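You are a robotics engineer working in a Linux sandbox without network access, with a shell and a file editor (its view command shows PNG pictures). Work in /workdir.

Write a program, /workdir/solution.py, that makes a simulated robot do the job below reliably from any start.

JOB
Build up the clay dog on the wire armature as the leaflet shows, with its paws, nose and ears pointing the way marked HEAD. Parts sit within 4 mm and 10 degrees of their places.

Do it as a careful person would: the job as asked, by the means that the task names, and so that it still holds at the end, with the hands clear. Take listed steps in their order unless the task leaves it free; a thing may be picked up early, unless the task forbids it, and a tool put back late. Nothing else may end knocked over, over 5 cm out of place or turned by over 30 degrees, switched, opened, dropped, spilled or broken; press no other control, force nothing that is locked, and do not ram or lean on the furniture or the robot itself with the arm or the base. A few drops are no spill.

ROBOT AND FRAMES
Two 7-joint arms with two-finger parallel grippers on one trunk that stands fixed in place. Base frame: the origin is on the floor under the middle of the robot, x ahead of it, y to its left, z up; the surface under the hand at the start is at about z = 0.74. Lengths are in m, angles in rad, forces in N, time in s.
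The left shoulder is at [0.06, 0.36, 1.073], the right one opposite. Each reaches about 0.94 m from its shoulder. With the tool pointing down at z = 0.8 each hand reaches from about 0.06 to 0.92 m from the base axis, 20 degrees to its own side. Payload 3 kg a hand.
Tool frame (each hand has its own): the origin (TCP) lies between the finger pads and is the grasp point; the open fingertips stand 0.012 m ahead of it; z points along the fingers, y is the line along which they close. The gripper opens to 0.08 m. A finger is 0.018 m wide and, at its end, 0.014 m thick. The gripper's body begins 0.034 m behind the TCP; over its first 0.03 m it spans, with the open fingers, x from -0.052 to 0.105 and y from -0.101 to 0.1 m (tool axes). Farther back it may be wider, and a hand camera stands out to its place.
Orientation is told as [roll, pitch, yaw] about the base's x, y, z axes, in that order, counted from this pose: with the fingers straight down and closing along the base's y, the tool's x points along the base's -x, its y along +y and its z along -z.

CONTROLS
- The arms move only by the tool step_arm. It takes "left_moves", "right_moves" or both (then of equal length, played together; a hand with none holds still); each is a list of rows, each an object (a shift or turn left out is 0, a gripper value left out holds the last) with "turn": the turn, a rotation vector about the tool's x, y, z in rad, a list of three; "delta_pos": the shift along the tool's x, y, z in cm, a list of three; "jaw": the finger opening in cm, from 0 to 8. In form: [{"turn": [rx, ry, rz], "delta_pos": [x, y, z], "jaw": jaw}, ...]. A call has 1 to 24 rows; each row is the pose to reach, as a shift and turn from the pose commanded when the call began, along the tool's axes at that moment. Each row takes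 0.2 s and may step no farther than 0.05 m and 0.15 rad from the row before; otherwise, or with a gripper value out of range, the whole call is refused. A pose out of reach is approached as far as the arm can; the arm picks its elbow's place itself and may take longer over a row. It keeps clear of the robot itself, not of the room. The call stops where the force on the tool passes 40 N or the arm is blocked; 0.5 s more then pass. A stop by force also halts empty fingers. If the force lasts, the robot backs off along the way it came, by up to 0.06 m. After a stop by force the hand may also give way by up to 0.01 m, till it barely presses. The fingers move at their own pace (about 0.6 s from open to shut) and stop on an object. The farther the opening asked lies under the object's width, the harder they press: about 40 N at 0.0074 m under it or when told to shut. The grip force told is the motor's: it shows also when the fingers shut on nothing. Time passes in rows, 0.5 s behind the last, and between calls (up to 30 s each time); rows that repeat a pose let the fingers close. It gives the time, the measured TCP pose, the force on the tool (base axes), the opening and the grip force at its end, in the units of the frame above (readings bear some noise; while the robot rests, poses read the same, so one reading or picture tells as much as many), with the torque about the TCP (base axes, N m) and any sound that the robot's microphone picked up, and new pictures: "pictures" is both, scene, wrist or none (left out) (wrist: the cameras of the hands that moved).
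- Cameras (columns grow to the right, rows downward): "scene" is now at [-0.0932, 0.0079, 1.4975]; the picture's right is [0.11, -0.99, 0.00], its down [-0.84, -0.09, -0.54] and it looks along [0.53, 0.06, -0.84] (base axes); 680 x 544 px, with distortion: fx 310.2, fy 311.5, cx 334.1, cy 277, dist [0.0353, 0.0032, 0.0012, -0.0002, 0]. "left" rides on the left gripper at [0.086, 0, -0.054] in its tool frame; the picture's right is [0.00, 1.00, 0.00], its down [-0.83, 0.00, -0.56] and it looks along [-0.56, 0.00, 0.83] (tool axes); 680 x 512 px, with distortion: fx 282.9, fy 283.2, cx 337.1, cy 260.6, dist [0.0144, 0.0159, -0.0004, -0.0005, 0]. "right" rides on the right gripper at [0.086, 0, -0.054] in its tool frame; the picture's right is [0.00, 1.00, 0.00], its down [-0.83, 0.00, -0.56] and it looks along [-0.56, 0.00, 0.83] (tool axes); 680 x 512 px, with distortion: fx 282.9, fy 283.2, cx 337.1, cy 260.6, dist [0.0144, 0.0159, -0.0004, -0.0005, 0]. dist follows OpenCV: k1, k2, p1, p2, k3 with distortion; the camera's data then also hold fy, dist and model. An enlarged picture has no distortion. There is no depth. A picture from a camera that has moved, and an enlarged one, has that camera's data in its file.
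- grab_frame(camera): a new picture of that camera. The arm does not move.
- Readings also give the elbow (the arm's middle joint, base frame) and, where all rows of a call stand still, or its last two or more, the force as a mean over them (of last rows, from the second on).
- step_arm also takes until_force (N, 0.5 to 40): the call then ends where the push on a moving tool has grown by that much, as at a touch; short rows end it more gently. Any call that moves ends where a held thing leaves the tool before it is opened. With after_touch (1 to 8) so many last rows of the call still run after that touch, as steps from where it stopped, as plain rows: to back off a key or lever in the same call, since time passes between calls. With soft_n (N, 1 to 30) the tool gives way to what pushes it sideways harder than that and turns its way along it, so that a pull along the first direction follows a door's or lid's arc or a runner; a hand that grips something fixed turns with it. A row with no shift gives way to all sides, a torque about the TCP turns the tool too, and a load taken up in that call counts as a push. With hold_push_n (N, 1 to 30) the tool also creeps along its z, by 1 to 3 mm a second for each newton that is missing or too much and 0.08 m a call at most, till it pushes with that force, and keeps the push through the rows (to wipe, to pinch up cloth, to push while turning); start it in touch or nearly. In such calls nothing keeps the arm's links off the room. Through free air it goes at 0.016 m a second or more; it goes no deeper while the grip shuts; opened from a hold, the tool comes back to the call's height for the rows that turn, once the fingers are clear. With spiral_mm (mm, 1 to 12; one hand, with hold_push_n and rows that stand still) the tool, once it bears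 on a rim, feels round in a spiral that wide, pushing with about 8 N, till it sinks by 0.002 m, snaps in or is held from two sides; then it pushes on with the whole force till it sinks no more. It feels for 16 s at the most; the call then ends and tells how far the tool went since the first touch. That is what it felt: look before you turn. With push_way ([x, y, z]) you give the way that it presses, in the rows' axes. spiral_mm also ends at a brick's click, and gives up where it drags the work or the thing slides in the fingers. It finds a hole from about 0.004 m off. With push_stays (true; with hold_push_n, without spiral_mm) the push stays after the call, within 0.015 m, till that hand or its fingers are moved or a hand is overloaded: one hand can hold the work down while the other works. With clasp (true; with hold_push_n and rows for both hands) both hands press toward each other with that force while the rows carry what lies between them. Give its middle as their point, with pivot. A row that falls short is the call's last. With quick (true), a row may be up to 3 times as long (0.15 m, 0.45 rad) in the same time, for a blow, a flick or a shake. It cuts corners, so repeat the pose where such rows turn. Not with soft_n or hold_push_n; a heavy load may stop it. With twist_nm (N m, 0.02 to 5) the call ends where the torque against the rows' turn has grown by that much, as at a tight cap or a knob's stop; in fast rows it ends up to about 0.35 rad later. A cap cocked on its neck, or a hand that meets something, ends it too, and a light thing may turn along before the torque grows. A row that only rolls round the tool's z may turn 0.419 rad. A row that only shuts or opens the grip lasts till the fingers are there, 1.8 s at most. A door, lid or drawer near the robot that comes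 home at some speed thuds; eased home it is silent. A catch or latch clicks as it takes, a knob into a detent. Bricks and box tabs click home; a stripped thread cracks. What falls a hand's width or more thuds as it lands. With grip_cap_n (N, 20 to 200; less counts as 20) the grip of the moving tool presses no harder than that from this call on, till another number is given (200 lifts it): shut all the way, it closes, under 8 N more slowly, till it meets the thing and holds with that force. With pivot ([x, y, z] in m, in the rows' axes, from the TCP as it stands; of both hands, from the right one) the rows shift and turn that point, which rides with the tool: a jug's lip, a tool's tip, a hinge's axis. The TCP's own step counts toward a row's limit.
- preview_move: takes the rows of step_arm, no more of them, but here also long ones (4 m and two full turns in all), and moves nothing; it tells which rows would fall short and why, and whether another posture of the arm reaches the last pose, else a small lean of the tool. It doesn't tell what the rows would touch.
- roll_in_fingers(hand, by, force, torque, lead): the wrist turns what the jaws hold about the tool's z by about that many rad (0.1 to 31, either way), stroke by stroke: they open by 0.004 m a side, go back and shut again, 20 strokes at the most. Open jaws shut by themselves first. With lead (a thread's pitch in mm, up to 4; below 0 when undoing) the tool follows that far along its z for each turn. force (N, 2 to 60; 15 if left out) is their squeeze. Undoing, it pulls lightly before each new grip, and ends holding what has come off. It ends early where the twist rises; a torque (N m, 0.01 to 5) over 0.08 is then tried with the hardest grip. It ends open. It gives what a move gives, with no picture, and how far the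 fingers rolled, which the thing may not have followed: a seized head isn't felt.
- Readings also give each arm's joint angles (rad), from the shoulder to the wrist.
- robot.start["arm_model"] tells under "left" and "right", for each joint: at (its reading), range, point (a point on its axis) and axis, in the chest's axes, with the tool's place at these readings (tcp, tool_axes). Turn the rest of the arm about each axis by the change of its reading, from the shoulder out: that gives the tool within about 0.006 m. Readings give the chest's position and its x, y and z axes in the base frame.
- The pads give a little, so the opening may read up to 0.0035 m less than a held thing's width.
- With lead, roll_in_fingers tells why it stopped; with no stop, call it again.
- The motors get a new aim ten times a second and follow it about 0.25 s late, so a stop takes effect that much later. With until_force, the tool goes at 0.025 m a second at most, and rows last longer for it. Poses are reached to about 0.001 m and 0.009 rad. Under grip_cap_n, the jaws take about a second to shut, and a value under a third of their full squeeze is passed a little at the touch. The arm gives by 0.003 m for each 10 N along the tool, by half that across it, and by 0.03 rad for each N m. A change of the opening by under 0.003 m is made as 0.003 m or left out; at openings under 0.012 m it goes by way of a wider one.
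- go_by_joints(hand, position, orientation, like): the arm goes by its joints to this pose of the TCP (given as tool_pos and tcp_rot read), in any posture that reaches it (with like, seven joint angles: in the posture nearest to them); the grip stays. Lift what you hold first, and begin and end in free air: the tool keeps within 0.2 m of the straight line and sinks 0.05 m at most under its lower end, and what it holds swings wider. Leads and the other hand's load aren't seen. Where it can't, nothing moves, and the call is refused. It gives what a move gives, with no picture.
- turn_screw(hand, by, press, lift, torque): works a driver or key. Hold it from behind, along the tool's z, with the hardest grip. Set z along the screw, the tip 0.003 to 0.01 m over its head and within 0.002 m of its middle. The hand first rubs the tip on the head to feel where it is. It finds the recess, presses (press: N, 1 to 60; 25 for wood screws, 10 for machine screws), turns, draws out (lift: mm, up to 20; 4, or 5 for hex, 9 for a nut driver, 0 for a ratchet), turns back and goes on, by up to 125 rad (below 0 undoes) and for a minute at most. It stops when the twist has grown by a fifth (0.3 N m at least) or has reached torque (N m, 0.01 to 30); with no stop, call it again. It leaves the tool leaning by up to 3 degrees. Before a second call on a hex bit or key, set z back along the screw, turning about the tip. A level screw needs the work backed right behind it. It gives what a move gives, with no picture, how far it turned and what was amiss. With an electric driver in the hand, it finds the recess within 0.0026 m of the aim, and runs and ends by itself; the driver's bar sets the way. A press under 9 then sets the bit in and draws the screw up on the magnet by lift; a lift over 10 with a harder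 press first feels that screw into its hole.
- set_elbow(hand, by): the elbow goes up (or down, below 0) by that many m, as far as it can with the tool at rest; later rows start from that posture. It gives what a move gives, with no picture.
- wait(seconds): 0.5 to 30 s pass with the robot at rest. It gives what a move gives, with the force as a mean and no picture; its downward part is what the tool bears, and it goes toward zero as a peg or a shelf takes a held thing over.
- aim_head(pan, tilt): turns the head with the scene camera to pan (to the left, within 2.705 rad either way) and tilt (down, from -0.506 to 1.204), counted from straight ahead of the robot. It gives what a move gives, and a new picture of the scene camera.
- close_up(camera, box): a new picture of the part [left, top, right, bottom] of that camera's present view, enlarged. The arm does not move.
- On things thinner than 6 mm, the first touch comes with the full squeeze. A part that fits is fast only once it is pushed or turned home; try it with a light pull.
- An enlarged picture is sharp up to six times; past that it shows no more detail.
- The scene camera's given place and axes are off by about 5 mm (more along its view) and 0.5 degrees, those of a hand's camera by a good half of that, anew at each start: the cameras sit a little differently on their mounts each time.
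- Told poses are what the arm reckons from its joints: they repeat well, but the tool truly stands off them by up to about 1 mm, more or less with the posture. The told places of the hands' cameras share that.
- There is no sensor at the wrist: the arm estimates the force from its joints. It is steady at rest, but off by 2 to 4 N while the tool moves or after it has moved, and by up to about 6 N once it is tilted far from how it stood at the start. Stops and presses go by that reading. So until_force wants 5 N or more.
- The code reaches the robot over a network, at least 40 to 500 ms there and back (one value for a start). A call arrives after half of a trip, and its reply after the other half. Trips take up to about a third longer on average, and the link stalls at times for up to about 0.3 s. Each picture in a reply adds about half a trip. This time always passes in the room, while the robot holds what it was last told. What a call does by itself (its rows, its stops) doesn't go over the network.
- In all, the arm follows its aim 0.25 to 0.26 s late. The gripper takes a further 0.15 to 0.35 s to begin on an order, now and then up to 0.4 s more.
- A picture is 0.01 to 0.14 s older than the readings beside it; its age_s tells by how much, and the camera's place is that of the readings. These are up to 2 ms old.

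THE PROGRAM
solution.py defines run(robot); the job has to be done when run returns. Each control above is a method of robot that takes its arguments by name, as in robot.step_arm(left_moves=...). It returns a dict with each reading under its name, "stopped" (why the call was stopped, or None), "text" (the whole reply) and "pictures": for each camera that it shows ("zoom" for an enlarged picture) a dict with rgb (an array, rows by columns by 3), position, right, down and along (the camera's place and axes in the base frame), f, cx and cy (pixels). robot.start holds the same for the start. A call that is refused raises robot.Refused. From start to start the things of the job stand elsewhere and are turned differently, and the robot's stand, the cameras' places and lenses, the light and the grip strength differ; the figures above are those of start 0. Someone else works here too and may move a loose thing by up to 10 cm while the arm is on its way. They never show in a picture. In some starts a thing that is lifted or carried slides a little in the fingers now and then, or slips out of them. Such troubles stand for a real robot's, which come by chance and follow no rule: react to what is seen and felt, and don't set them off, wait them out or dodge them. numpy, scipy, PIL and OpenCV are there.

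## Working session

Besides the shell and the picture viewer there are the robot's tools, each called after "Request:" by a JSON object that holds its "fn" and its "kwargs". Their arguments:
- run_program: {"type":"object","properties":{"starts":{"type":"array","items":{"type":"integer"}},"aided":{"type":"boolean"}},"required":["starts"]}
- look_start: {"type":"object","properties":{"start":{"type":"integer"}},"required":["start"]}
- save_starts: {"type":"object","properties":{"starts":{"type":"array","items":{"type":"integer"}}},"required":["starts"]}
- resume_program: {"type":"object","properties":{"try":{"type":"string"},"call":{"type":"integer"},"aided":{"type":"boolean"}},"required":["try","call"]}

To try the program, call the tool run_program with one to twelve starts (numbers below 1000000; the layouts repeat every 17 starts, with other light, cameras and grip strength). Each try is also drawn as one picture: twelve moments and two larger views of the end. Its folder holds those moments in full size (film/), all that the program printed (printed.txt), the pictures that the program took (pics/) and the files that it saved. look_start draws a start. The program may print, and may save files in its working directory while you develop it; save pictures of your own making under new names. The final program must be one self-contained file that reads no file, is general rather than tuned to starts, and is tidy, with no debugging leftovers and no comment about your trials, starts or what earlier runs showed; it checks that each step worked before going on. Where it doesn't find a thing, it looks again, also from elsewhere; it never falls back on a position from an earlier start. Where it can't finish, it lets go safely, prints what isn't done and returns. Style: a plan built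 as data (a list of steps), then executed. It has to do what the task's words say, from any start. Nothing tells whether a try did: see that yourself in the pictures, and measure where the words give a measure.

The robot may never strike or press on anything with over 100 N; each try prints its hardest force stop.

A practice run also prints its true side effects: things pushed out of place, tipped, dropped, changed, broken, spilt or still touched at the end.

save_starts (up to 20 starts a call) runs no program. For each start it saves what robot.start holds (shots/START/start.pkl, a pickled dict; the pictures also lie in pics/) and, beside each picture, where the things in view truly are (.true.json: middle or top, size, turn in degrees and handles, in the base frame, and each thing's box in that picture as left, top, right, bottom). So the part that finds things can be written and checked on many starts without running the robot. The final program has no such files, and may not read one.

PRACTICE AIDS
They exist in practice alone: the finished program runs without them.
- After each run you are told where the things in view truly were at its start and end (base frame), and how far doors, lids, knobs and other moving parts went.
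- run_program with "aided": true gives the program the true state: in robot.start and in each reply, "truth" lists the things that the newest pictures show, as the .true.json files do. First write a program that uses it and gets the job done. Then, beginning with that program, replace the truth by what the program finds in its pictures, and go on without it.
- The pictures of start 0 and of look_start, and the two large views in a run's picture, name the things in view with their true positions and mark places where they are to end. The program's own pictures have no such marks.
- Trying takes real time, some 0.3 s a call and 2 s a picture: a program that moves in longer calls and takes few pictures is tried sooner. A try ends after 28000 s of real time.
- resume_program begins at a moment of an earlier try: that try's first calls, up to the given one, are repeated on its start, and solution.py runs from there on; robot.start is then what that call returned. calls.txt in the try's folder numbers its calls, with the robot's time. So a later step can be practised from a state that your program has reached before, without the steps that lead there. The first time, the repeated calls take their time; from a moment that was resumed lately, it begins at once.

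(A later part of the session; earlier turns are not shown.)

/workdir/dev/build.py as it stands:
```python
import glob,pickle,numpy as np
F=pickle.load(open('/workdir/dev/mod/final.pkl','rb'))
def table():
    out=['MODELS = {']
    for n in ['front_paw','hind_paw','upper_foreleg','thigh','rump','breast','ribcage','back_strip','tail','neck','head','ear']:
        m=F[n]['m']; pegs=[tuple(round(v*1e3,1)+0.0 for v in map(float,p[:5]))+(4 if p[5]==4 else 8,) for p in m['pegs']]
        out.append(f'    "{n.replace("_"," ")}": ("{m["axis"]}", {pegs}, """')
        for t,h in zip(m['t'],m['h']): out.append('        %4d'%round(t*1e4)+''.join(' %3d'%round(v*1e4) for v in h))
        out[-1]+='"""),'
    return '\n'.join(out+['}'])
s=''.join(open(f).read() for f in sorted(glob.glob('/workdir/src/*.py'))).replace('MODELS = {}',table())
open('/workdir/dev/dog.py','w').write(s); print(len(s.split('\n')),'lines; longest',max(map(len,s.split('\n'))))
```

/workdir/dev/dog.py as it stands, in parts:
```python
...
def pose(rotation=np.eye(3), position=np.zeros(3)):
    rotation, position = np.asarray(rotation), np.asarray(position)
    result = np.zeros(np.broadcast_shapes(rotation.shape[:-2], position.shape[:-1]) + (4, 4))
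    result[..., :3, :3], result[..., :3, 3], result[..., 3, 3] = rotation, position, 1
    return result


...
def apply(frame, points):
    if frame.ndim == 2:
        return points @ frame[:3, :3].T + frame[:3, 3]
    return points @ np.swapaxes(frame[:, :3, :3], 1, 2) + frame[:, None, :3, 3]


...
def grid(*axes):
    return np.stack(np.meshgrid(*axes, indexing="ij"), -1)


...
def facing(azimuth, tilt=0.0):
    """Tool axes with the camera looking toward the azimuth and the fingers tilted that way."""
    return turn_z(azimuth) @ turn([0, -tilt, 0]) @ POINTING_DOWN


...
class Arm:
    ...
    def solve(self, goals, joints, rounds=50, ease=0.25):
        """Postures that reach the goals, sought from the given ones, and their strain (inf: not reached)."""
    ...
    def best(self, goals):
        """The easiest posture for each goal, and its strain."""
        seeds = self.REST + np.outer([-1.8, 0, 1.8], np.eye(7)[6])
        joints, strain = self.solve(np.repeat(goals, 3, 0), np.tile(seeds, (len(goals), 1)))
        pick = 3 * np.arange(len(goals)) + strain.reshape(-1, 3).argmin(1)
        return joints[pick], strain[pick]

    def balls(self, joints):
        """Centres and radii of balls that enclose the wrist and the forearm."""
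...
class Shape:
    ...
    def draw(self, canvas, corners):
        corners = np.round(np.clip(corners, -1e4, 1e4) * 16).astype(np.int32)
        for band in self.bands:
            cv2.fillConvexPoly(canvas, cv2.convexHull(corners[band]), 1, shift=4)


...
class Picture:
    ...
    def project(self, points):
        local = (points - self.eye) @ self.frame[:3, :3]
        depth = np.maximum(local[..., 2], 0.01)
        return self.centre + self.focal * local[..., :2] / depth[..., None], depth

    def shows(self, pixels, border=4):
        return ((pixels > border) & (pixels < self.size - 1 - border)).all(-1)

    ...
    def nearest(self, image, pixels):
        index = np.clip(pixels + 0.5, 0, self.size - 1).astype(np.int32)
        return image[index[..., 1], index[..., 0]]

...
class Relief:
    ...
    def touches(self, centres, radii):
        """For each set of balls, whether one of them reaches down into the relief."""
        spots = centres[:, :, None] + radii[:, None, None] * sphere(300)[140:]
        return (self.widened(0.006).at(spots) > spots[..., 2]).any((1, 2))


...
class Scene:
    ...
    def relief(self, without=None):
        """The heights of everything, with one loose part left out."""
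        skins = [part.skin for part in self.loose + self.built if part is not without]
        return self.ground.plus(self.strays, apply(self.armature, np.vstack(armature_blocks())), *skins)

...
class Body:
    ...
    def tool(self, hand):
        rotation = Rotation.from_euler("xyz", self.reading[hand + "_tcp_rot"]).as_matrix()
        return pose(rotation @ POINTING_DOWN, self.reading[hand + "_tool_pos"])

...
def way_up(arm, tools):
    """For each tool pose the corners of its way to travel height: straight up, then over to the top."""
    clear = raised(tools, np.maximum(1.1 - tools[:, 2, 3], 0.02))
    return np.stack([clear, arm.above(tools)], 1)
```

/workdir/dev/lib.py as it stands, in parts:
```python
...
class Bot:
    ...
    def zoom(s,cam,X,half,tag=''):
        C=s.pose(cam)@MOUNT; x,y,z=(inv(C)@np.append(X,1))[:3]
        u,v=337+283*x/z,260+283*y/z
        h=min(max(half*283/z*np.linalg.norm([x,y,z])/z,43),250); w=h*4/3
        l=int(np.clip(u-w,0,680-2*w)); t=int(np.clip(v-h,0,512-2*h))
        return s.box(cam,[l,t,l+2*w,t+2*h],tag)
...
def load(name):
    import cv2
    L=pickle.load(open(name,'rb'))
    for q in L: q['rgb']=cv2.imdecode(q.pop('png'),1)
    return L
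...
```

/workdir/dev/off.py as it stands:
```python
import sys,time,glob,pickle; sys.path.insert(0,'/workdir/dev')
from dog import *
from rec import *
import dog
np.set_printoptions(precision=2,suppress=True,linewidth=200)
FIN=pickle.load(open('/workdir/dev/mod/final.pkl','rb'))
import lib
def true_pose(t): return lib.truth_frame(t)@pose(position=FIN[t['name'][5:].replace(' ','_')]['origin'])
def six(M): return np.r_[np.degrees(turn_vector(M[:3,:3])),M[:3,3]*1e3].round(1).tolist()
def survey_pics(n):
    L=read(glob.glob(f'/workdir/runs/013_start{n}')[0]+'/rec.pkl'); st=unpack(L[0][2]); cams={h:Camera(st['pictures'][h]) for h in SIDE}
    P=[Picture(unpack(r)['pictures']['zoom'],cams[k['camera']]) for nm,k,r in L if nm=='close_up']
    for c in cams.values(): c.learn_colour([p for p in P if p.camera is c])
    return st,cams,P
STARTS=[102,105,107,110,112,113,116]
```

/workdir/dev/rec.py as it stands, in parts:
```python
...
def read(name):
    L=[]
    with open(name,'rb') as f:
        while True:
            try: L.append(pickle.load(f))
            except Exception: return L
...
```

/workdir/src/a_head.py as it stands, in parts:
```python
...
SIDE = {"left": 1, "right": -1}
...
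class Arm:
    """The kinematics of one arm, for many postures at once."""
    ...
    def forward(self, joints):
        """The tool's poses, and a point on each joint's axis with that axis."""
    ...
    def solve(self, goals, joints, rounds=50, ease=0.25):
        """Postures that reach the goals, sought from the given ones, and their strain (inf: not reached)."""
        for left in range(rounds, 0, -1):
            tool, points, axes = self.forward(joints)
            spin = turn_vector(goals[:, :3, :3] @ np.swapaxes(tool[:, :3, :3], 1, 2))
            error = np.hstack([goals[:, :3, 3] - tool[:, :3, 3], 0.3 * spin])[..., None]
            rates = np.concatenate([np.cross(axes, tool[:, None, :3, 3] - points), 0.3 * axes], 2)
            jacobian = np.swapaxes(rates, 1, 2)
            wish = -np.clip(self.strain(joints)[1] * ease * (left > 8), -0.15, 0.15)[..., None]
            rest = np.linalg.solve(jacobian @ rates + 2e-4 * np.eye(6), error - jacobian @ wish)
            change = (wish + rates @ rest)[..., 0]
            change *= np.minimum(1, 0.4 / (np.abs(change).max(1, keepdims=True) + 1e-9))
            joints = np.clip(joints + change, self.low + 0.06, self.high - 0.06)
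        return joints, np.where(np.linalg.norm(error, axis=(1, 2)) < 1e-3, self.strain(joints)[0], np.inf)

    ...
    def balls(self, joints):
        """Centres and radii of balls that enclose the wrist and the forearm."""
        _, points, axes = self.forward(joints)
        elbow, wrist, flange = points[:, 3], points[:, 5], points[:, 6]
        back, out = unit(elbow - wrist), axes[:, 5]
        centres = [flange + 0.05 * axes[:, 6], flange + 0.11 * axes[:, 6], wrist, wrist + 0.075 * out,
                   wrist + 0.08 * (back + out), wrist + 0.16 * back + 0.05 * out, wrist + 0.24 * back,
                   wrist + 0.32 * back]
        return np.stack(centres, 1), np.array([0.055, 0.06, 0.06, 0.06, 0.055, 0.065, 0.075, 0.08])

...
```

View /workdir/start0/pics/000_scene.png

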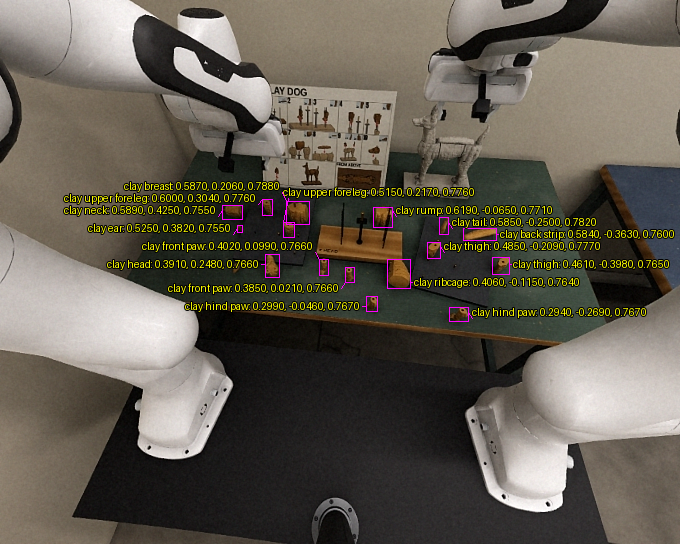

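```bash
cd /workdir/dev && export OMP_NUM_THREADS=1 OPENBLAS_NUM_THREADS=1 && cat > p3.py <<'E'
from p1 import *
S,st=pickle.load(open(f'/tmp/scene{sys.argv[1]}.pkl','rb')); arms={h:Arm(st,h) for h in SIDE}
rel=S.relief()
for pos in [(0.6,-0.41,0.8),(0.55,-0.35,0.8),(0.72,-0.32,.78),(.75,-.08,.8),(.5,0,.9),(.4,-.2,.8),(.4,.2,.8)]:
  for h,arm in arms.items():
    tools=pose(facing(np.radians([0,90,180,270])),np.array(pos))
    j,s=arm.best(tools); t=rel.touches(*arm.balls(j)); out=f'{pos} {h} strain {s} touch {t*1}'
    for goals in np.swapaxes(way_up(arm,tools),0,1):
        b=j; j,th=arm.solve(goals,j,30,ease=.1); out+=f' | {th} jump {np.abs(j-b).max(1)}'
    print(out)
print(arms['right'].low,arms['right'].high,arms['left'].low,arms['left'].high)
print(arms['right'].axes,arms['left'].axes)
E
python3 p3.py 102
```

```text
(0.6, -0.41, 0.8) left strain [inf inf inf inf] touch [0 0 0 0] | [inf inf inf inf] jump [0.36 0.35 0.35 0.35] | [0.65  inf  inf 0.34] jump [0.59 1.12 1.24 0.65]
(0.6, -0.41, 0.8) right strain [0.23 0.26 0.76 0.68] touch [1 1 1 1] | [0.06 0.08 0.63 0.53] jump [0.7 0.7 0.7 0.7] | [0.1  0.12 0.66 0.57] jump [0.23 0.23 0.23 0.23]
(0.55, -0.35, 0.8) left strain [inf inf inf inf] touch [0 0 0 0] | [inf inf inf inf] jump [0.37 0.42 0.44 0.37] | [inf inf inf inf] jump [1.2  1.09 1.18 1.12]
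(0.55, -0.35, 0.8) right strain [0.62 0.61 1.07 1.11] touch [1 1 1 1] | [0.08 0.06 0.55 0.58] jump [0.77 0.77 0.77 0.77] | [0.11 0.1  0.58 0.61] jump [0.23 0.23 0.23 0.23]
(0.72, -0.32, 0.78) left strain [inf inf inf inf] touch [0 0 0 0] | [inf inf inf inf] jump [0.37 0.37 0.37 0.37] | [0.53  inf  inf 0.26] jump [0.85 1.28 1.19 0.85]
(0.72, -0.32, 0.78) right strain [0.18 0.16 0.62 0.69] touch [1 1 1 1] | [0.13 0.1  0.57 0.65] jump [0.62 0.62 0.62 0.62] | [0.18 0.15 0.62 0.69] jump [0.2 0.2 0.2 0.2]
(0.75, -0.08, 0.8) left strain [inf inf inf inf] touch [1 1 1 1] | [inf inf inf inf] jump [0.5  0.54 0.5  0.46] | [inf inf inf inf] jump [1.21 0.97 1.21 1.18]
(0.75, -0.08, 0.8) right strain [0.32 0.19 0.55 2.51] touch [1 1 1 1] | [0.38 0.25 0.61 2.61] jump [0.59 0.59 0.59 0.59] | [0.28 0.15 0.52 2.84] jump [0.45 0.45 0.45 0.45]
(0.5, 0, 0.9) left strain [0.38  inf 0.41 0.15] touch [0 0 0 0] | [0.34  inf 0.39 0.12] jump [0.47 0.41 0.47 0.47] | [0.39  inf 0.44 0.16] jump [0.22 0.31 0.22 0.22]
(0.5, 0, 0.9) right strain [0.38 0.15 0.41  inf] touch [1 1 1 1] | [0.34 0.12 0.39  inf] jump [0.47 0.47 0.47 0.41] | [0.38 0.16 0.44  inf] jump [0.22 0.22 0.22 0.31]
(0.4, -0.2, 0.8) left strain [0.73 3.02 0.52 0.38] touch [0 0 0 0] | [0.66  inf 0.48 0.32] jump [0.6  0.58 0.59 0.6 ] | [0.71  inf 0.53 0.37] jump [0.21 0.2  0.21 0.21]
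(0.4, -0.2, 0.8) right strain [3.2  3.04 3.34 5.64] touch [1 1 1 1] | [0.23 0.11 0.47 1.78] jump [0.98 0.98 0.98 0.99] | [0.26 0.14 0.5  1.23] jump [0.24 0.24 0.24 0.28]
(0.4, 0.2, 0.8) left strain [3.21 5.66 3.34 3.04] touch [0 0 0 0] | [0.23 1.79 0.47 0.11] jump [0.98 0.99 0.98 0.98] | [0.26 1.23 0.5  0.14] jump [0.24 0.28 0.24 0.24]
(0.4, 0.2, 0.8) right strain [0.73 0.38 0.52 3.03] touch [1 1 1 1] | [0.66 0.32 0.48  inf] jump [0.6  0.6  0.59 0.58] | [0.71 0.37 0.53  inf] jump [0.21 0.21 0.21 0.2 ]
[-2.86 -1.73 -2.86  0.1  -2.86 -0.58 -3.65] [2.86 1.73 2.86 3.04 2.86 3.12 2.08] [-2.86 -1.73 -2.86  0.1  -2.86 -0.58 -3.65] [2.86 1.73 2.86 3.04 2.86 3.12 2.08]
[[ 0.    0.    1.  ]
 [-0.4   0.92  0.  ]
 [ 0.04  0.02  1.  ]
 [-0.47  0.88  0.  ]
 [ 0.68  0.37 -0.63]
 [-0.47  0.88 -0.  ]
 [-0.   -0.   -1.  ]] [[ 0.    0.   -1.  ]
 [-0.    1.    0.  ]
 [ 0.24  0.   -0.97]
 [ 0.06  1.    0.02]
 [-0.74  0.03  0.67]
 [ 0.05  1.   -0.  ]
 [ 0.    0.    1.  ]]
```

```bash
cd /workdir && export OMP_NUM_THREADS=1 OPENBLAS_NUM_THREADS=1 && python3 - <<'E'
s=open('src/a_head.py').read()
s=s.replace("""        _, points, axes = self.forward(joints)
        elbow, wrist""","""        tool, points, axes = self.forward(joints)
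        elbow, wrist""").replace("flange + 0.05 * axes[:, 6], flange + 0.11 * axes[:, 6]","flange - 0.05 * tool[:, :3, 2], flange - 0.11 * tool[:, :3, 2]")
open('src/a_head.py','w').write(s)
E
python3 dev/build.py; cd dev; python3 - <<'E'
from p1 import *
S,st=pickle.load(open(f'/tmp/scene102.pkl','rb')); arms={h:Arm(st,h) for h in SIDE}
for h,a in arms.items():
    j,_=a.best(pose(facing(0),[[.5,.36*SIDE[h],.8]])); t,p,ax=a.forward(j); print(j,t[0,:3,3]);print(p[0]); print(a.balls(j)[0][0])
E
(python3 p1.py 102 107 > /tmp/o1.txt &  python3 p1.py 113 110 > /tmp/o2.txt; wait); cat /tmp/o1.txt /tmp/o2.txt | cut -c1-170
```

```text
1246 lines; longest 147
[[ 0.03  0.28 -0.03  2.58  0.03  0.28 -0.02]] [0.5  0.36 0.8 ]
[[0.06 0.36 1.07]
 [0.06 0.36 1.07]
 [0.15 0.36 1.38]
 [0.23 0.36 1.35]
 [0.41 0.36 1.01]
 [0.41 0.36 1.01]
 [0.5  0.36 0.9 ]]
[[0.5  0.36 0.95]
 [0.5  0.36 1.01]
 [0.41 0.36 1.01]
 [0.41 0.43 1.01]
 [0.37 0.44 1.08]
 [0.34 0.41 1.15]
 [0.3  0.36 1.22]
 [0.26 0.36 1.29]]
[[ 0.03  0.28 -0.03  2.58  0.03  0.28 -0.02]] [ 0.5  -0.36  0.8 ]
[[ 0.06 -0.36  1.07]
 [ 0.06 -0.36  1.07]
 [ 0.15 -0.36  1.38]
 [ 0.23 -0.36  1.35]
 [ 0.41 -0.36  1.01]
 [ 0.41 -0.36  1.01]
 [ 0.5  -0.36  0.9 ]]
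[[ 0.5  -0.36  0.95]
 [ 0.5  -0.36  1.01]
 [ 0.41 -0.36  1.01]
 [ 0.41 -0.28  1.01]
 [ 0.38 -0.28  1.08]
 [ 0.34 -0.31  1.15]
 [ 0.3  -0.36  1.22]
 [ 0.26 -0.36  1.29]]
102
 front paw       0  3.3s 6.2 r w16 close128 at[ 1  1 45] | tilt+45 roll -0 az 178 c0.0 drop0 | tilt+45 roll +0 az-128 c1.6 drop3
 front paw       0  2.0s 4.0 l w17 close7 at[ 0  0 50] | tilt+45 roll -0 az 126 c0.0 drop0 | tilt+45 roll +0 az  -8 c0.0 drop0
 hind paw        0  2.6s 4.9 l w16 close75 at[-12   2  50] | tilt+30 roll -0 az 146 c0.0 drop0 | tilt+30 roll +0 az 105 c1.2 drop2
 hind paw        0  2.3s 4.2 l w25 close180 at[-5 -2 51] | tilt+45 roll -0 az  61 c0.0 drop0 | tilt+45 roll +0 az  -0 c0.0 drop0
 upper foreleg   0  2.2s 3.8 l w31 close172 at[-1  3 48] | tilt +0 roll +0 az  39 c0.0 drop0 | tilt +0 roll +0 az-173 c2.2 drop9
 upper foreleg   0  1.6s 3.5 l w31 close7 at[-1  1 50] | tilt +0 roll +0 az   9 c0.0 drop0 | tilt +0 roll +0 az  -8 c1.4 drop6
 thigh           0  1.7s 3.2 l w41 close0 at[ 4  0 52] | tilt -0 roll +0 az 142 c0.0 drop0 | tilt +0 roll +0 az 180 c0.4 drop2
 thigh           0  1.8s 4.1 r w41 close0 at[ 4  0 52] | tilt +0 roll -0 az -41 c0.0 drop0 | tilt +0 roll +0 az 180 c0.4 drop2
 rump            1  1.3s 1.8 l w56 close0 at[-1  2 34] | tilt +1 roll -0 az 177 c0.0 drop0 | tilt +0 roll +0 az 180 c0.0 drop0
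 breast          1  2.6s 3.2 l w49 close90 at[-5  0 41] | tilt+15 roll +1 az  90 c0.0 drop0 | tilt+15 roll +0 az  90 c0.0 drop0
 ribcage        66  0.6s None
 back strip      0  0.7s 1.7 r w27 close90 at[ 6  0 15] | tilt +0 roll +0 az  68 c0.0 drop0 | tilt +0 roll +0 az -90 c0.0 drop0
 tail            0  1.2s 1.2 r w11 close98 at[-4  0 38] | tilt +0 roll +0 az-164 c0.0 drop0 | tilt +0 roll +0 az -98 c0.0 drop0
 neck           94  0.7s 6.0 l w35 close0 at[ 9 -6 35] | tilt+47 roll -7 az -84 c0.0 drop0 | tilt-45 roll+15 az 180 c0.0 drop0
 head           15  1.8s 1.5 r w36 close90 at[ 3  0 18] | tilt +1 roll -4 az -21 c0.0 drop0 | tilt+15 roll +0 az -90 c0.0 drop0
 ear            99  0.1s None
 ear             6  1.1s 4.7 l w12 close15 at[-3  4 25] | tilt +9 roll +1 az -78 c0.0 drop0 | tilt+15 roll +0 az 165 c0.0 drop0
107
 front paw       0  2.0s 18.3 l w17 close150 at[ 2  3 57] | tilt-15 roll +0 az  -9 c0.0 drop0 | tilt-15 roll +0 az-150 c14.3 drop57
 front paw       0  2.8s 5.4 l w16 close37 at[ 2 -2 48] | tilt+45 roll -0 az  60 c0.0 drop0 | tilt+45 roll +0 az -37 c1.9 drop8
 hind paw       91  0.5s 7.6 l w25 close0 at[-5 10 43] | tilt-31 roll -2 az  -7 c0.0 drop0 | tilt+60 roll +0 az-180 c0.0 drop0
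 hind paw        0  3.4s 5.2 r w25 close165 at[-5 -1 51] | tilt+45 roll +0 az -26 c0.7 drop0 | tilt+45 roll +0 az  15 c0.0 drop0
 upper foreleg   0  2.0s 3.3 l w31 close172 at[-2 -2 51] | tilt -0 roll -0 az  75 c0.0 drop0 | tilt +0 roll +0 az   8 c1.4 drop6
 upper foreleg   0  1.6s 3.2 l w31 close7 at[-1 -5 49] | tilt+15 roll +0 az -45 c0.0 drop0 | tilt+15 roll +0 az  -7 c1.2 drop5
 thigh          82  0.7s 6.7 l w41 close7 at[ 3  7 49] | tilt+52 roll -3 az 174 c0.0 drop0 | tilt-30 roll +0 az  -7 c0.0 drop0
 thigh         180  0.0s None
 rump            1  1.8s 1.8 r w56 close180 at[-1  1 34] | tilt +1 roll +0 az-162 c0.0 drop0 | tilt +0 roll +0 az   0 c0.0 drop0
 breast          1  2.7s 3.2 l w49 close90 at[-5  0 41] | tilt+15 roll +0 az  39 c0.0 drop0 | tilt+15 roll +0 az  90 c0.0 drop0
 ribcage         1  1.4s 1.9 l w48 close90 at[-4  0 39] | tilt-14 roll -0 az  -4 c0.0 drop0 | tilt-15 roll +0 az  90 c0.0 drop0
 back strip      3  0.8s 1.2 r w27 close90 at[ 0  0 15] | tilt +0 roll +3 az   9 c0.0 drop0 | tilt +0 roll +0 az -90 c0.0 drop0
 tail            0  1.3s 1.4 l w11 close97 at[-5  0 38] | tilt -0 roll -0 az -26 c0.0 drop0 | tilt +0 roll +0 az  83 c0.0 drop0
 neck            1  1.9s 1.9 l w33 close82 at[ 9  0 33] | tilt+16 roll +0 az  -3 c0.0 drop0 | tilt+15 roll +0 az -82 c0.0 drop0
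 head            1  1.6s 1.8 l w36 close82 at[-1  0 26] | tilt+15 roll -1 az -35 c0.0 drop0 | tilt+15 roll +0 az  98 c0.0 drop0
 ear             1  1.5s 1.2 l w15 close128 at[ 3  3 14] | tilt -0 roll +1 az  91 c0.0 drop0 | tilt +0 roll +0 az  53 c0.0 drop0
 ear             0  0.3s 2.1 r w16 close38 at[ 3 -3 14] | tilt -0 roll -0 az  17 c0.0 drop0 | tilt +0 roll +0 az 143 c0.0 drop0
113
 front paw       0  3.1s 5.3 r w17 close0 at[ 0  1 50] | tilt+45 roll +0 az -75 c0.0 drop0 | tilt+45 roll +0 az-180 c0.7 drop0
 front paw       0  3.2s 7.9 l w16 close60 at[ 8 -5 47] | tilt+30 roll -0 az 172 c0.0 drop0 | tilt+30 roll +0 az -60 c3.4 drop14
 hind paw        0  2.7s 5.0 l w16 close75 at[-13   3  46] | tilt+30 roll -0 az -51 c0.0 drop0 | tilt+30 roll +0 az 105 c1.5 drop6
 hind paw        0  3.0s 7.6 r w20 close142 at[-3 -1 60] | tilt+45 roll -0 az  28 c0.0 drop0 | tilt+45 roll +0 az  38 c0.0 drop0
 upper foreleg   0  1.8s 3.7 l w31 close180 at[-1  4 48] | tilt -0 roll +0 az 129 c0.0 drop0 | tilt +0 roll +0 az   0 c2.2 drop9
 upper foreleg   0  1.5s 3.4 r w31 close7 at[-1 -2 50] | tilt +0 roll +0 az -71 c0.0 drop0 | tilt +0 roll +0 az  -7 c1.4 drop6
 thigh          87  0.2s None
 thigh           0  1.5s 4.7 r w30 close37 at[11 -6 52] | tilt +0 roll +0 az-129 c0.0 drop0 | tilt +0 roll +0 az -37 c0.4 drop2
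 rump            0  1.5s 1.2 r w48 close105 at[ 4  1 29] | tilt+15 roll +0 az -36 c0.0 drop0 | tilt+15 roll +0 az-105 c0.0 drop0
 breast          1  2.1s 3.8 l w48 close90 at[-1  0 44] | tilt +1 roll +0 az  27 c0.0 drop0 | tilt +0 roll +0 az  90 c0.0 drop0
 ribcage         2  2.9s 5.0 r w48 close105 at[-23  -2  43] | tilt-16 roll -2 az -93 c0.0 drop0 | tilt-15 roll +0 az-105 c0.0 drop0
 back strip      1  0.8s 1.2 r w27 close90 at[ 0  0 15] | tilt -0 roll +1 az -99 c0.0 drop0 | tilt +0 roll +0 az -90 c0.0 drop0
 tail            1  1.0s 1.2 l w11 close97 at[-5  0 38] | tilt -0 roll -1 az  52 c0.0 drop0 | tilt +0 roll +0 az  83 c0.0 drop0
 neck           19  1.5s 1.7 l w33 close82 at[11  0 33] | tilt +4 roll +5 az -99 c0.0 drop0 | tilt-15 roll +0 az  98 c0.0 drop0
 head            1  1.5s 1.2 l w36 close90 at[ 3  0 17] | tilt -0 roll +1 az 178 c0.0 drop0 | tilt +0 roll +0 az  90 c0.0 drop0
 ear             1  1.3s 1.7 l w15 close128 at[ 3  3 14] | tilt +1 roll -1 az-174 c0.0 drop0 | tilt +0 roll +0 az  53 c0.0 drop0
 ear             1  0.7s 3.4 l w16 close23 at[ 3 -6 14] | tilt +1 roll +0 az   6 c0.7 drop0 | tilt +0 roll +0 az -22 c0.0 drop0
110
 front paw       0  3.6s None
 front paw       0  2.1s 16.4 l w16 close75 at[ 9 -2 50] | tilt-30 roll -0 az-157 c0.0 drop0 | tilt-30 roll +0 az 105 c12.0 drop39
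 hind paw        0  4.5s 9.1 r w16 close97 at[-15  -1  48] | tilt+30 roll -0 az 104 c0.0 drop0 | tilt+30 roll +0 az  83 c3.0 drop3
 hind paw        0  2.8s 4.6 r w25 close180 at[-5 -2 51] | tilt+45 roll +0 az 105 c0.0 drop0 | tilt+45 roll +0 az   0 c0.0 drop0
 upper foreleg   0  2.2s 3.7 l w31 close172 at[-2 -2 48] | tilt -0 roll +0 az  49 c0.0 drop0 | tilt +0 roll +0 az   8 c2.2 drop9
 upper foreleg   0  1.7s 3.5 l w31 close7 at[-1 -2 50] | tilt +0 roll -0 az -84 c0.0 drop0 | tilt +0 roll +0 az  -7 c1.4 drop6
 thigh           0  1.8s 3.1 r w41 close0 at[ 4  0 52] | tilt -0 roll -0 az -10 c0.0 drop0 | tilt +0 roll +0 az-180 c0.4 drop2
 thigh           0  1.5s 3.3 r w41 close0 at[ 4  0 52] | tilt +0 roll -0 az -73 c0.0 drop0 | tilt +0 roll +0 az-180 c0.4 drop2
 rump            0  0.9s 1.4 l w48 close75 at[ 3  0 30] | tilt-15 roll -0 az  27 c0.0 drop0 | tilt-15 roll +0 az 105 c0.0 drop0
 breast          0  2.8s 3.4 l w49 close90 at[-5  0 41] | tilt+15 roll +0 az -15 c0.0 drop0 | tilt+15 roll +0 az  90 c0.0 drop0
 ribcage         1  1.4s 2.7 l w47 close90 at[-10   0  44] | tilt +0 roll +1 az 158 c0.0 drop0 | tilt +0 roll +0 az  90 c0.0 drop0
 back strip      8  0.8s 2.4 l w27 close90 at[ 4  0 15] | tilt+21 roll -5 az -49 c0.0 drop0 | tilt+15 roll +0 az  90 c0.0 drop0
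 tail            0  1.1s 1.0 r w11 close98 at[-4  0 38] | tilt +0 roll -0 az -97 c0.0 drop0 | tilt +0 roll +0 az -97 c0.0 drop0
 neck            0  1.9s 2.1 l w33 close105 at[ 9  0 36] | tilt-15 roll +0 az 134 c0.0 drop0 | tilt-15 roll +0 az  75 c0.0 drop0
 head           95  0.4s 12.0 l w40 close30 at[-5 14 15] | tilt+60 roll+17 az -79 c0.0 drop0 | tilt-30 roll-15 az -30 c0.7 drop0
 ear             1  1.4s 2.3 l w15 close142 at[-2 -2 17] | tilt+15 roll +1 az  19 c0.0 drop0 | tilt+15 roll +0 az  38 c0.0 drop0
 ear             1  1.1s None
```

```bash
cd /workdir && ls runs/012_start10 runs/012_start10/pics | head -40; ls runs/012_start10/pics | wc -l; cat runs/012_start10/printed.txt | head -50 | cut -c1-200
```

```text
runs/012_start10:
calls.txt
exp.pkl
film
film.png
pics
printed.txt
solution.py

runs/012_start10/pics:
000_left.json
000_left.png
000_right.json
000_right.png
000_scene.json
000_scene.png
006_scene.json
006_scene.png
009_left.json
009_left.png
010_zoom.json
010_zoom.png
014_zoom.json
014_zoom.png
017_zoom.json
017_zoom.png
021_zoom.json
021_zoom.png
025_zoom.json
025_zoom.png
031_right.json
031_right.png
032_zoom.json
032_zoom.png
036_zoom.json
036_zoom.png
039_zoom.json
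039_zoom.png
043_zoom.json
043_zoom.png
294
armature [550.21   0.16 768.66] 89.96712005731365 {'left': array([-0.21, -0.02, -7.35, -0.57,  0.86,  6.93]), 'right': array([ 2.6 ,  4.87, -1.78,  1.13, -0.13, -2.21])} 0.11011490542147881 0.75893725
0 front paw right w 0.0171
  inhand [-0.3, -0.7, -0.6, 0.4, 0.3, -0.7] 0.99
  in  135.7:[0, 1, 0] 108.9:[-1, 0, 0] 83.9:[-3, 2, 0] 58.8:[-4, 3, 1] grip 0.0168
  end [8.0, -0.3, 1.2, 0.1] 0
1 front paw right w 0.0171
  inhand [0.2, -0.9, 0.4, 0.5, 0.0, -0.3] 0.99
  in  134.4:[1, 1, 0] 109.9:[1, 1, 0] 83.4:[1, 2, 0] 57.8:[0, 1, 0] grip 0.0171
  end [-1.0, 0.7, 0.9, 0.1] 0
2 hind paw left w 0.024
  inhand [-0.6, 0.6, -2.3, 2.1, 0.4, 0.6] 0.99
  in  135.5:[0, -2, 1] 108.6:[1, -3, 1] 83.8:[2, -5, 2] 54.8:[1, -4, 3] grip 0.024
  end [-2.0, -0.6, 2.2, 0.1] 0
3 hind paw right w 0.024
  inhand [0.4, 1.1, -2.2, 1.5, 0.3, -0.3] 0.99
  in  134.7:[1, 1, 1] 108.8:[1, 0, 1] 82.3:[1, 0, 0] 55.8:[2, 0, 2] grip 0.024
  end [-11.0, -0.5, 1.3, 0.1] 0
4 upper foreleg left w 0.0297
  inhand [1.2, -1.0, 1.5, 0.8, 0.2, 0.6] 0.99
  in  82.8:[0, 0, 0] 58.7:[1, -4, 2] 32.8:[2, -5, 1] 9.2:[0, -5, 3] grip 0.0297
  end [1.0, 0.4, -0.6, 0.0] 0
5 upper foreleg left w 0.0297
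  inhand [0.2, -0.1, 0.9, 0.2, -0.5, 0.9] 0.97
  in  84.1:[-1, -1, 0] 58.5:[0, -4, 1] 33.0:[1, -4, 1] 8.8:[0, -3, 1] grip 0.0297
  end [2.0, 0.4, -0.6, 0.0] 0
6 thigh right w 0.0396
  inhand [-0.4, 0.1, 0.4, -0.6, 0.6, -1.3] 0.99
  in  80.8:[0, 0, 0] 55.7:[-1, 0, 1] 30.8:[-1, 1, 0] 4.9:[0, 0, 1] grip 0.0396
  end [0.0, -1.5, -0.6, 0.3] 0
STOP row 5 (left hand): the held thing left the tool; the commanded p
thigh lost
thigh no pick 999
8 rump right w 0.0492
  inhand [-0.5, -0.1, -0.2, -0.4, -0.1, -0.7] 0.94
  in  31.6:[-1, 0, 0] 20.4:[-2, 1, 0] 8.9:[-1, 0, 0] 0.2:[-1, 1, 6] grip 0.0492
  end [-1.0, -0.5, -1.2, 0.7] 1
9 breast right w 0.0498
  inhand [0.1, 0.0, -0.7, -1.2, 0.0, -2.0] 0.92
  in  35.2:[2, -1, -1] 22.7:[1, 0, 0] 10.4:[1, -1, 0] -0.2:[2, -1, 4] grip 0.0498
  end [1.0, 0.0, -1.0, 0.8] 0
10 ribcage right w 0.0474
  inhand [0.7, -0.2, 0.9, 0.4, 0.2, -1.2] 0.99
  in  26.0:[-1, 1, 0] 17.0:[0, 2, 0] 6.7:[0, 2, 0] -0.4:[1, 2, 1] grip 0.0474
  end [0.0, -1.2, 1.5, 0.3] 0
11 back strip right w 0.0261
  inhand [-0.1, 0.2, 0.3, 0.4, -0.3, -1.0] 0.85
  in  3.8:[-1, 0, 0] 1.8:[-1, 0, 0] 0.3:[-1, 0, 1] -0.2:[-2, 0, 4] grip 0.0261
  end [0.0, -1.4, -0.2, 1.0] 0
12 tail left w 0.0129
  inhand [-0.8, -0.2, -1.4, -0.5, -0.5, -4.3] 1.00
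```

```bash
cd /workdir && python3 - <<'E'
import glob,cv2,numpy as np
f=sorted(glob.glob('runs/012_start10/pics/*zoom.png')); print(len(f))
sel=[f[3],f[8],f[16],f[23],f[37],f[-1]]
im=[cv2.resize(cv2.imread(x),(560,420)) for x in sel]
cv2.imwrite('v/a.png',np.vstack([np.hstack(im[:3]),np.hstack(im[3:])]))
E
```

```text
108
```

View /workdir/v/a.png

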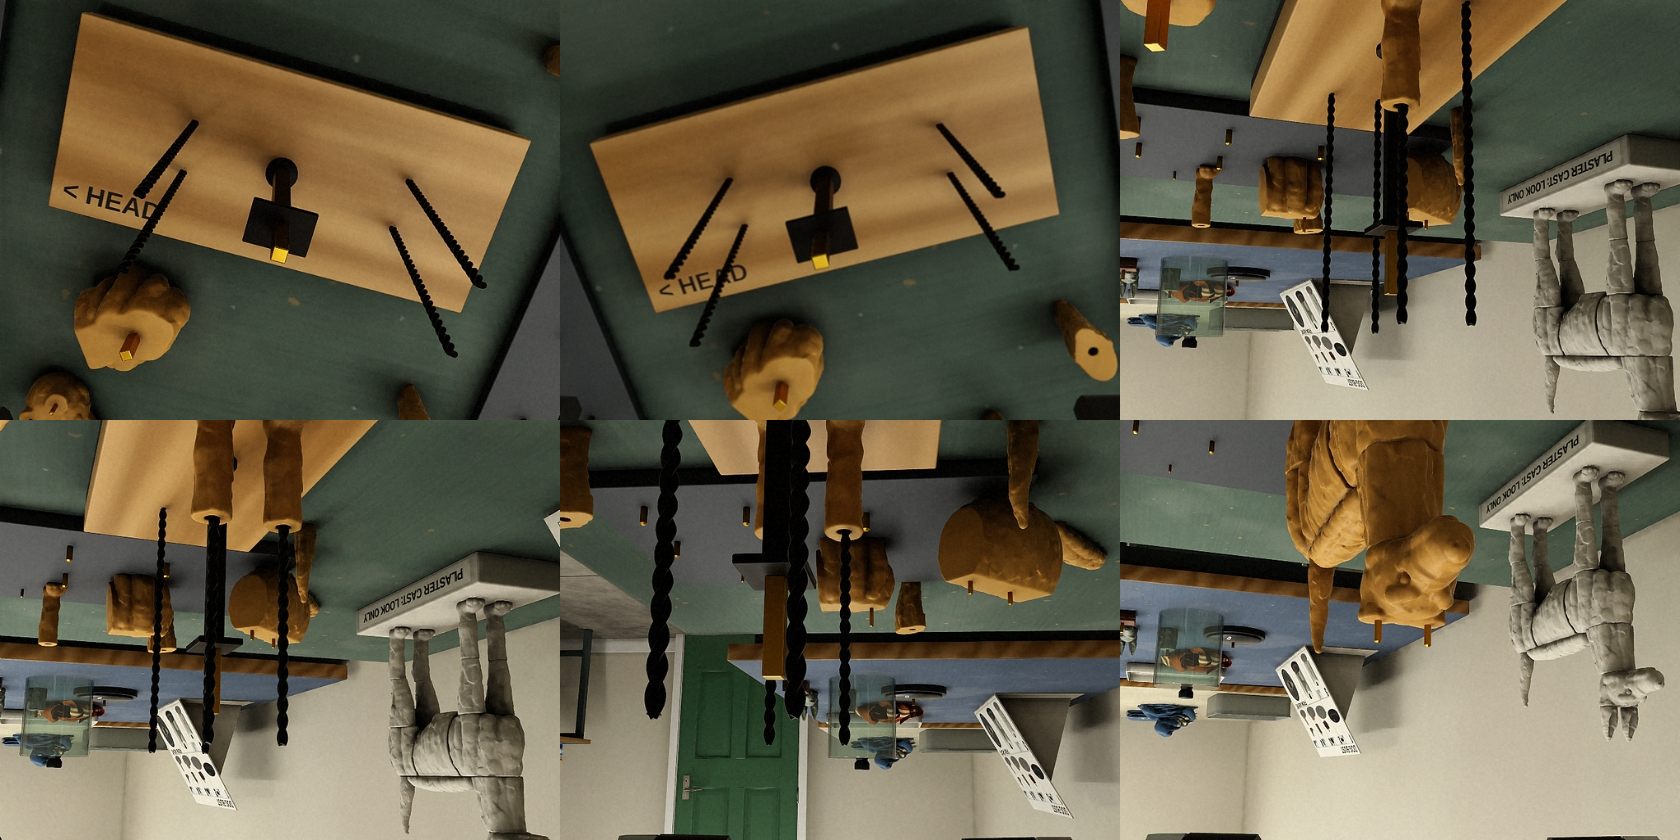

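```bash
cd /workdir/dev && export OMP_NUM_THREADS=1 OPENBLAS_NUM_THREADS=1 && cat > v11.py <<'E'
from off import *
T=[]
for n in STARTS:
    st,cams,P=survey_pics(n); S,_=pickle.load(open(f'/tmp/scene{n}.pkl','rb'))
    for h,c in cams.items():
        W=[];C=[]
        for p in P:
            if p.camera is not c: continue
            rgb=cv2.GaussianBlur(p.rgb.astype(np.float32),(0,0),1.0)
            px=p.project(apply(S.armature,grid(np.linspace(-.11,.11,40),np.array([-.045,-.035,.035,.045]),[0]).reshape(-1,3)))[0]; px=px[p.shows(px)]
            w=p.nearest(rgb,px); W.append(w[p.nearest(p.clay,px)>2])
            m=np.zeros(rgb.shape[:2],np.uint8)
            for q in S.loose:
                px=p.project(apply(q.frame,q.shape.vertices))[0]
                if p.shows(px).all(): q.shape.draw(m,px)
            m=cv2.erode(m,np.ones((5,5)))&(p.clay>2); C.append(rgb[m>0])
        W=np.vstack(W);C=np.vstack(C); f=lambda X:np.percentile(X[:,2]/X[:,0],[2,10,50,90,98]).round(2)
        print(n,h[0],'1/(1.8 redness) %.2f'%(1/1.8/c.redness),'wood',f(W),np.median(W,0).round(),'clay',f(C),np.median(C,0).round())
E
python3 v11.py
```

```text
102 l 1/(1.8 redness) 0.54 wood [0.19 0.26 0.35 0.48 0.52] [156. 111.  54.] clay [0.12 0.17 0.28 0.38 0.46] [152. 108.  43.]
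102 r 1/(1.8 redness) 0.50 wood [0.17 0.23 0.28 0.38 0.45] [154. 100.  42.] clay [0.11 0.17 0.25 0.34 0.41] [164. 110.  41.]
105 l 1/(1.8 redness) 0.48 wood [0.18 0.24 0.31 0.44 0.46] [150. 102.  46.] clay [0.07 0.1  0.21 0.3  0.37] [119.  76.  25.]
105 r 1/(1.8 redness) 0.46 wood [0.12 0.21 0.26 0.36 0.39] [152.  98.  39.] clay [0.08 0.13 0.22 0.31 0.38] [147.  95.  33.]
107 l 1/(1.8 redness) 0.48 wood [0.16 0.24 0.32 0.41 0.46] [168. 116.  53.] clay [0.08 0.12 0.22 0.31 0.41] [133.  86.  29.]
107 r 1/(1.8 redness) 0.56 wood [0.14 0.22 0.29 0.37 0.4 ] [108.  76.  30.] clay [0.08 0.16 0.27 0.36 0.45] [112.  81.  30.]
110 l 1/(1.8 redness) 0.47 wood [0.19 0.26 0.35 0.44 0.46] [175. 123.  59.] clay [0.07 0.11 0.23 0.35 0.41] [140.  90.  31.]
110 r 1/(1.8 redness) 0.50 wood [0.14 0.25 0.31 0.39 0.43] [183. 127.  55.] clay [0.11 0.17 0.27 0.36 0.43] [181. 127.  50.]
112 l 1/(1.8 redness) 0.46 wood [0.19 0.22 0.32 0.44 0.45] [161. 111.  51.] clay [0.06 0.09 0.18 0.31 0.36] [94. 56. 16.]
112 r 1/(1.8 redness) 0.47 wood [0.13 0.22 0.28 0.35 0.4 ] [169. 115.  47.] clay [0.08 0.14 0.23 0.32 0.38] [146.  97.  32.]
113 l 1/(1.8 redness) 0.55 wood [0.26 0.29 0.41 0.52 0.54] [177. 136.  71.] clay [0.1  0.14 0.26 0.4  0.45] [136.  96.  35.]
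113 r 1/(1.8 redness) 0.51 wood [0.18 0.25 0.31 0.38 0.43] [169. 117.  51.] clay [0.11 0.17 0.26 0.36 0.4 ] [162. 112.  42.]
116 l 1/(1.8 redness) 0.50 wood [0.16 0.24 0.35 0.46 0.48] [147. 102.  51.] clay [0.07 0.1  0.21 0.33 0.4 ] [101.  64.  21.]
116 r 1/(1.8 redness) 0.56 wood [0.17 0.25 0.32 0.41 0.44] [155. 109.  49.] clay [0.13 0.19 0.27 0.35 0.45] [148. 104.  40.]
```

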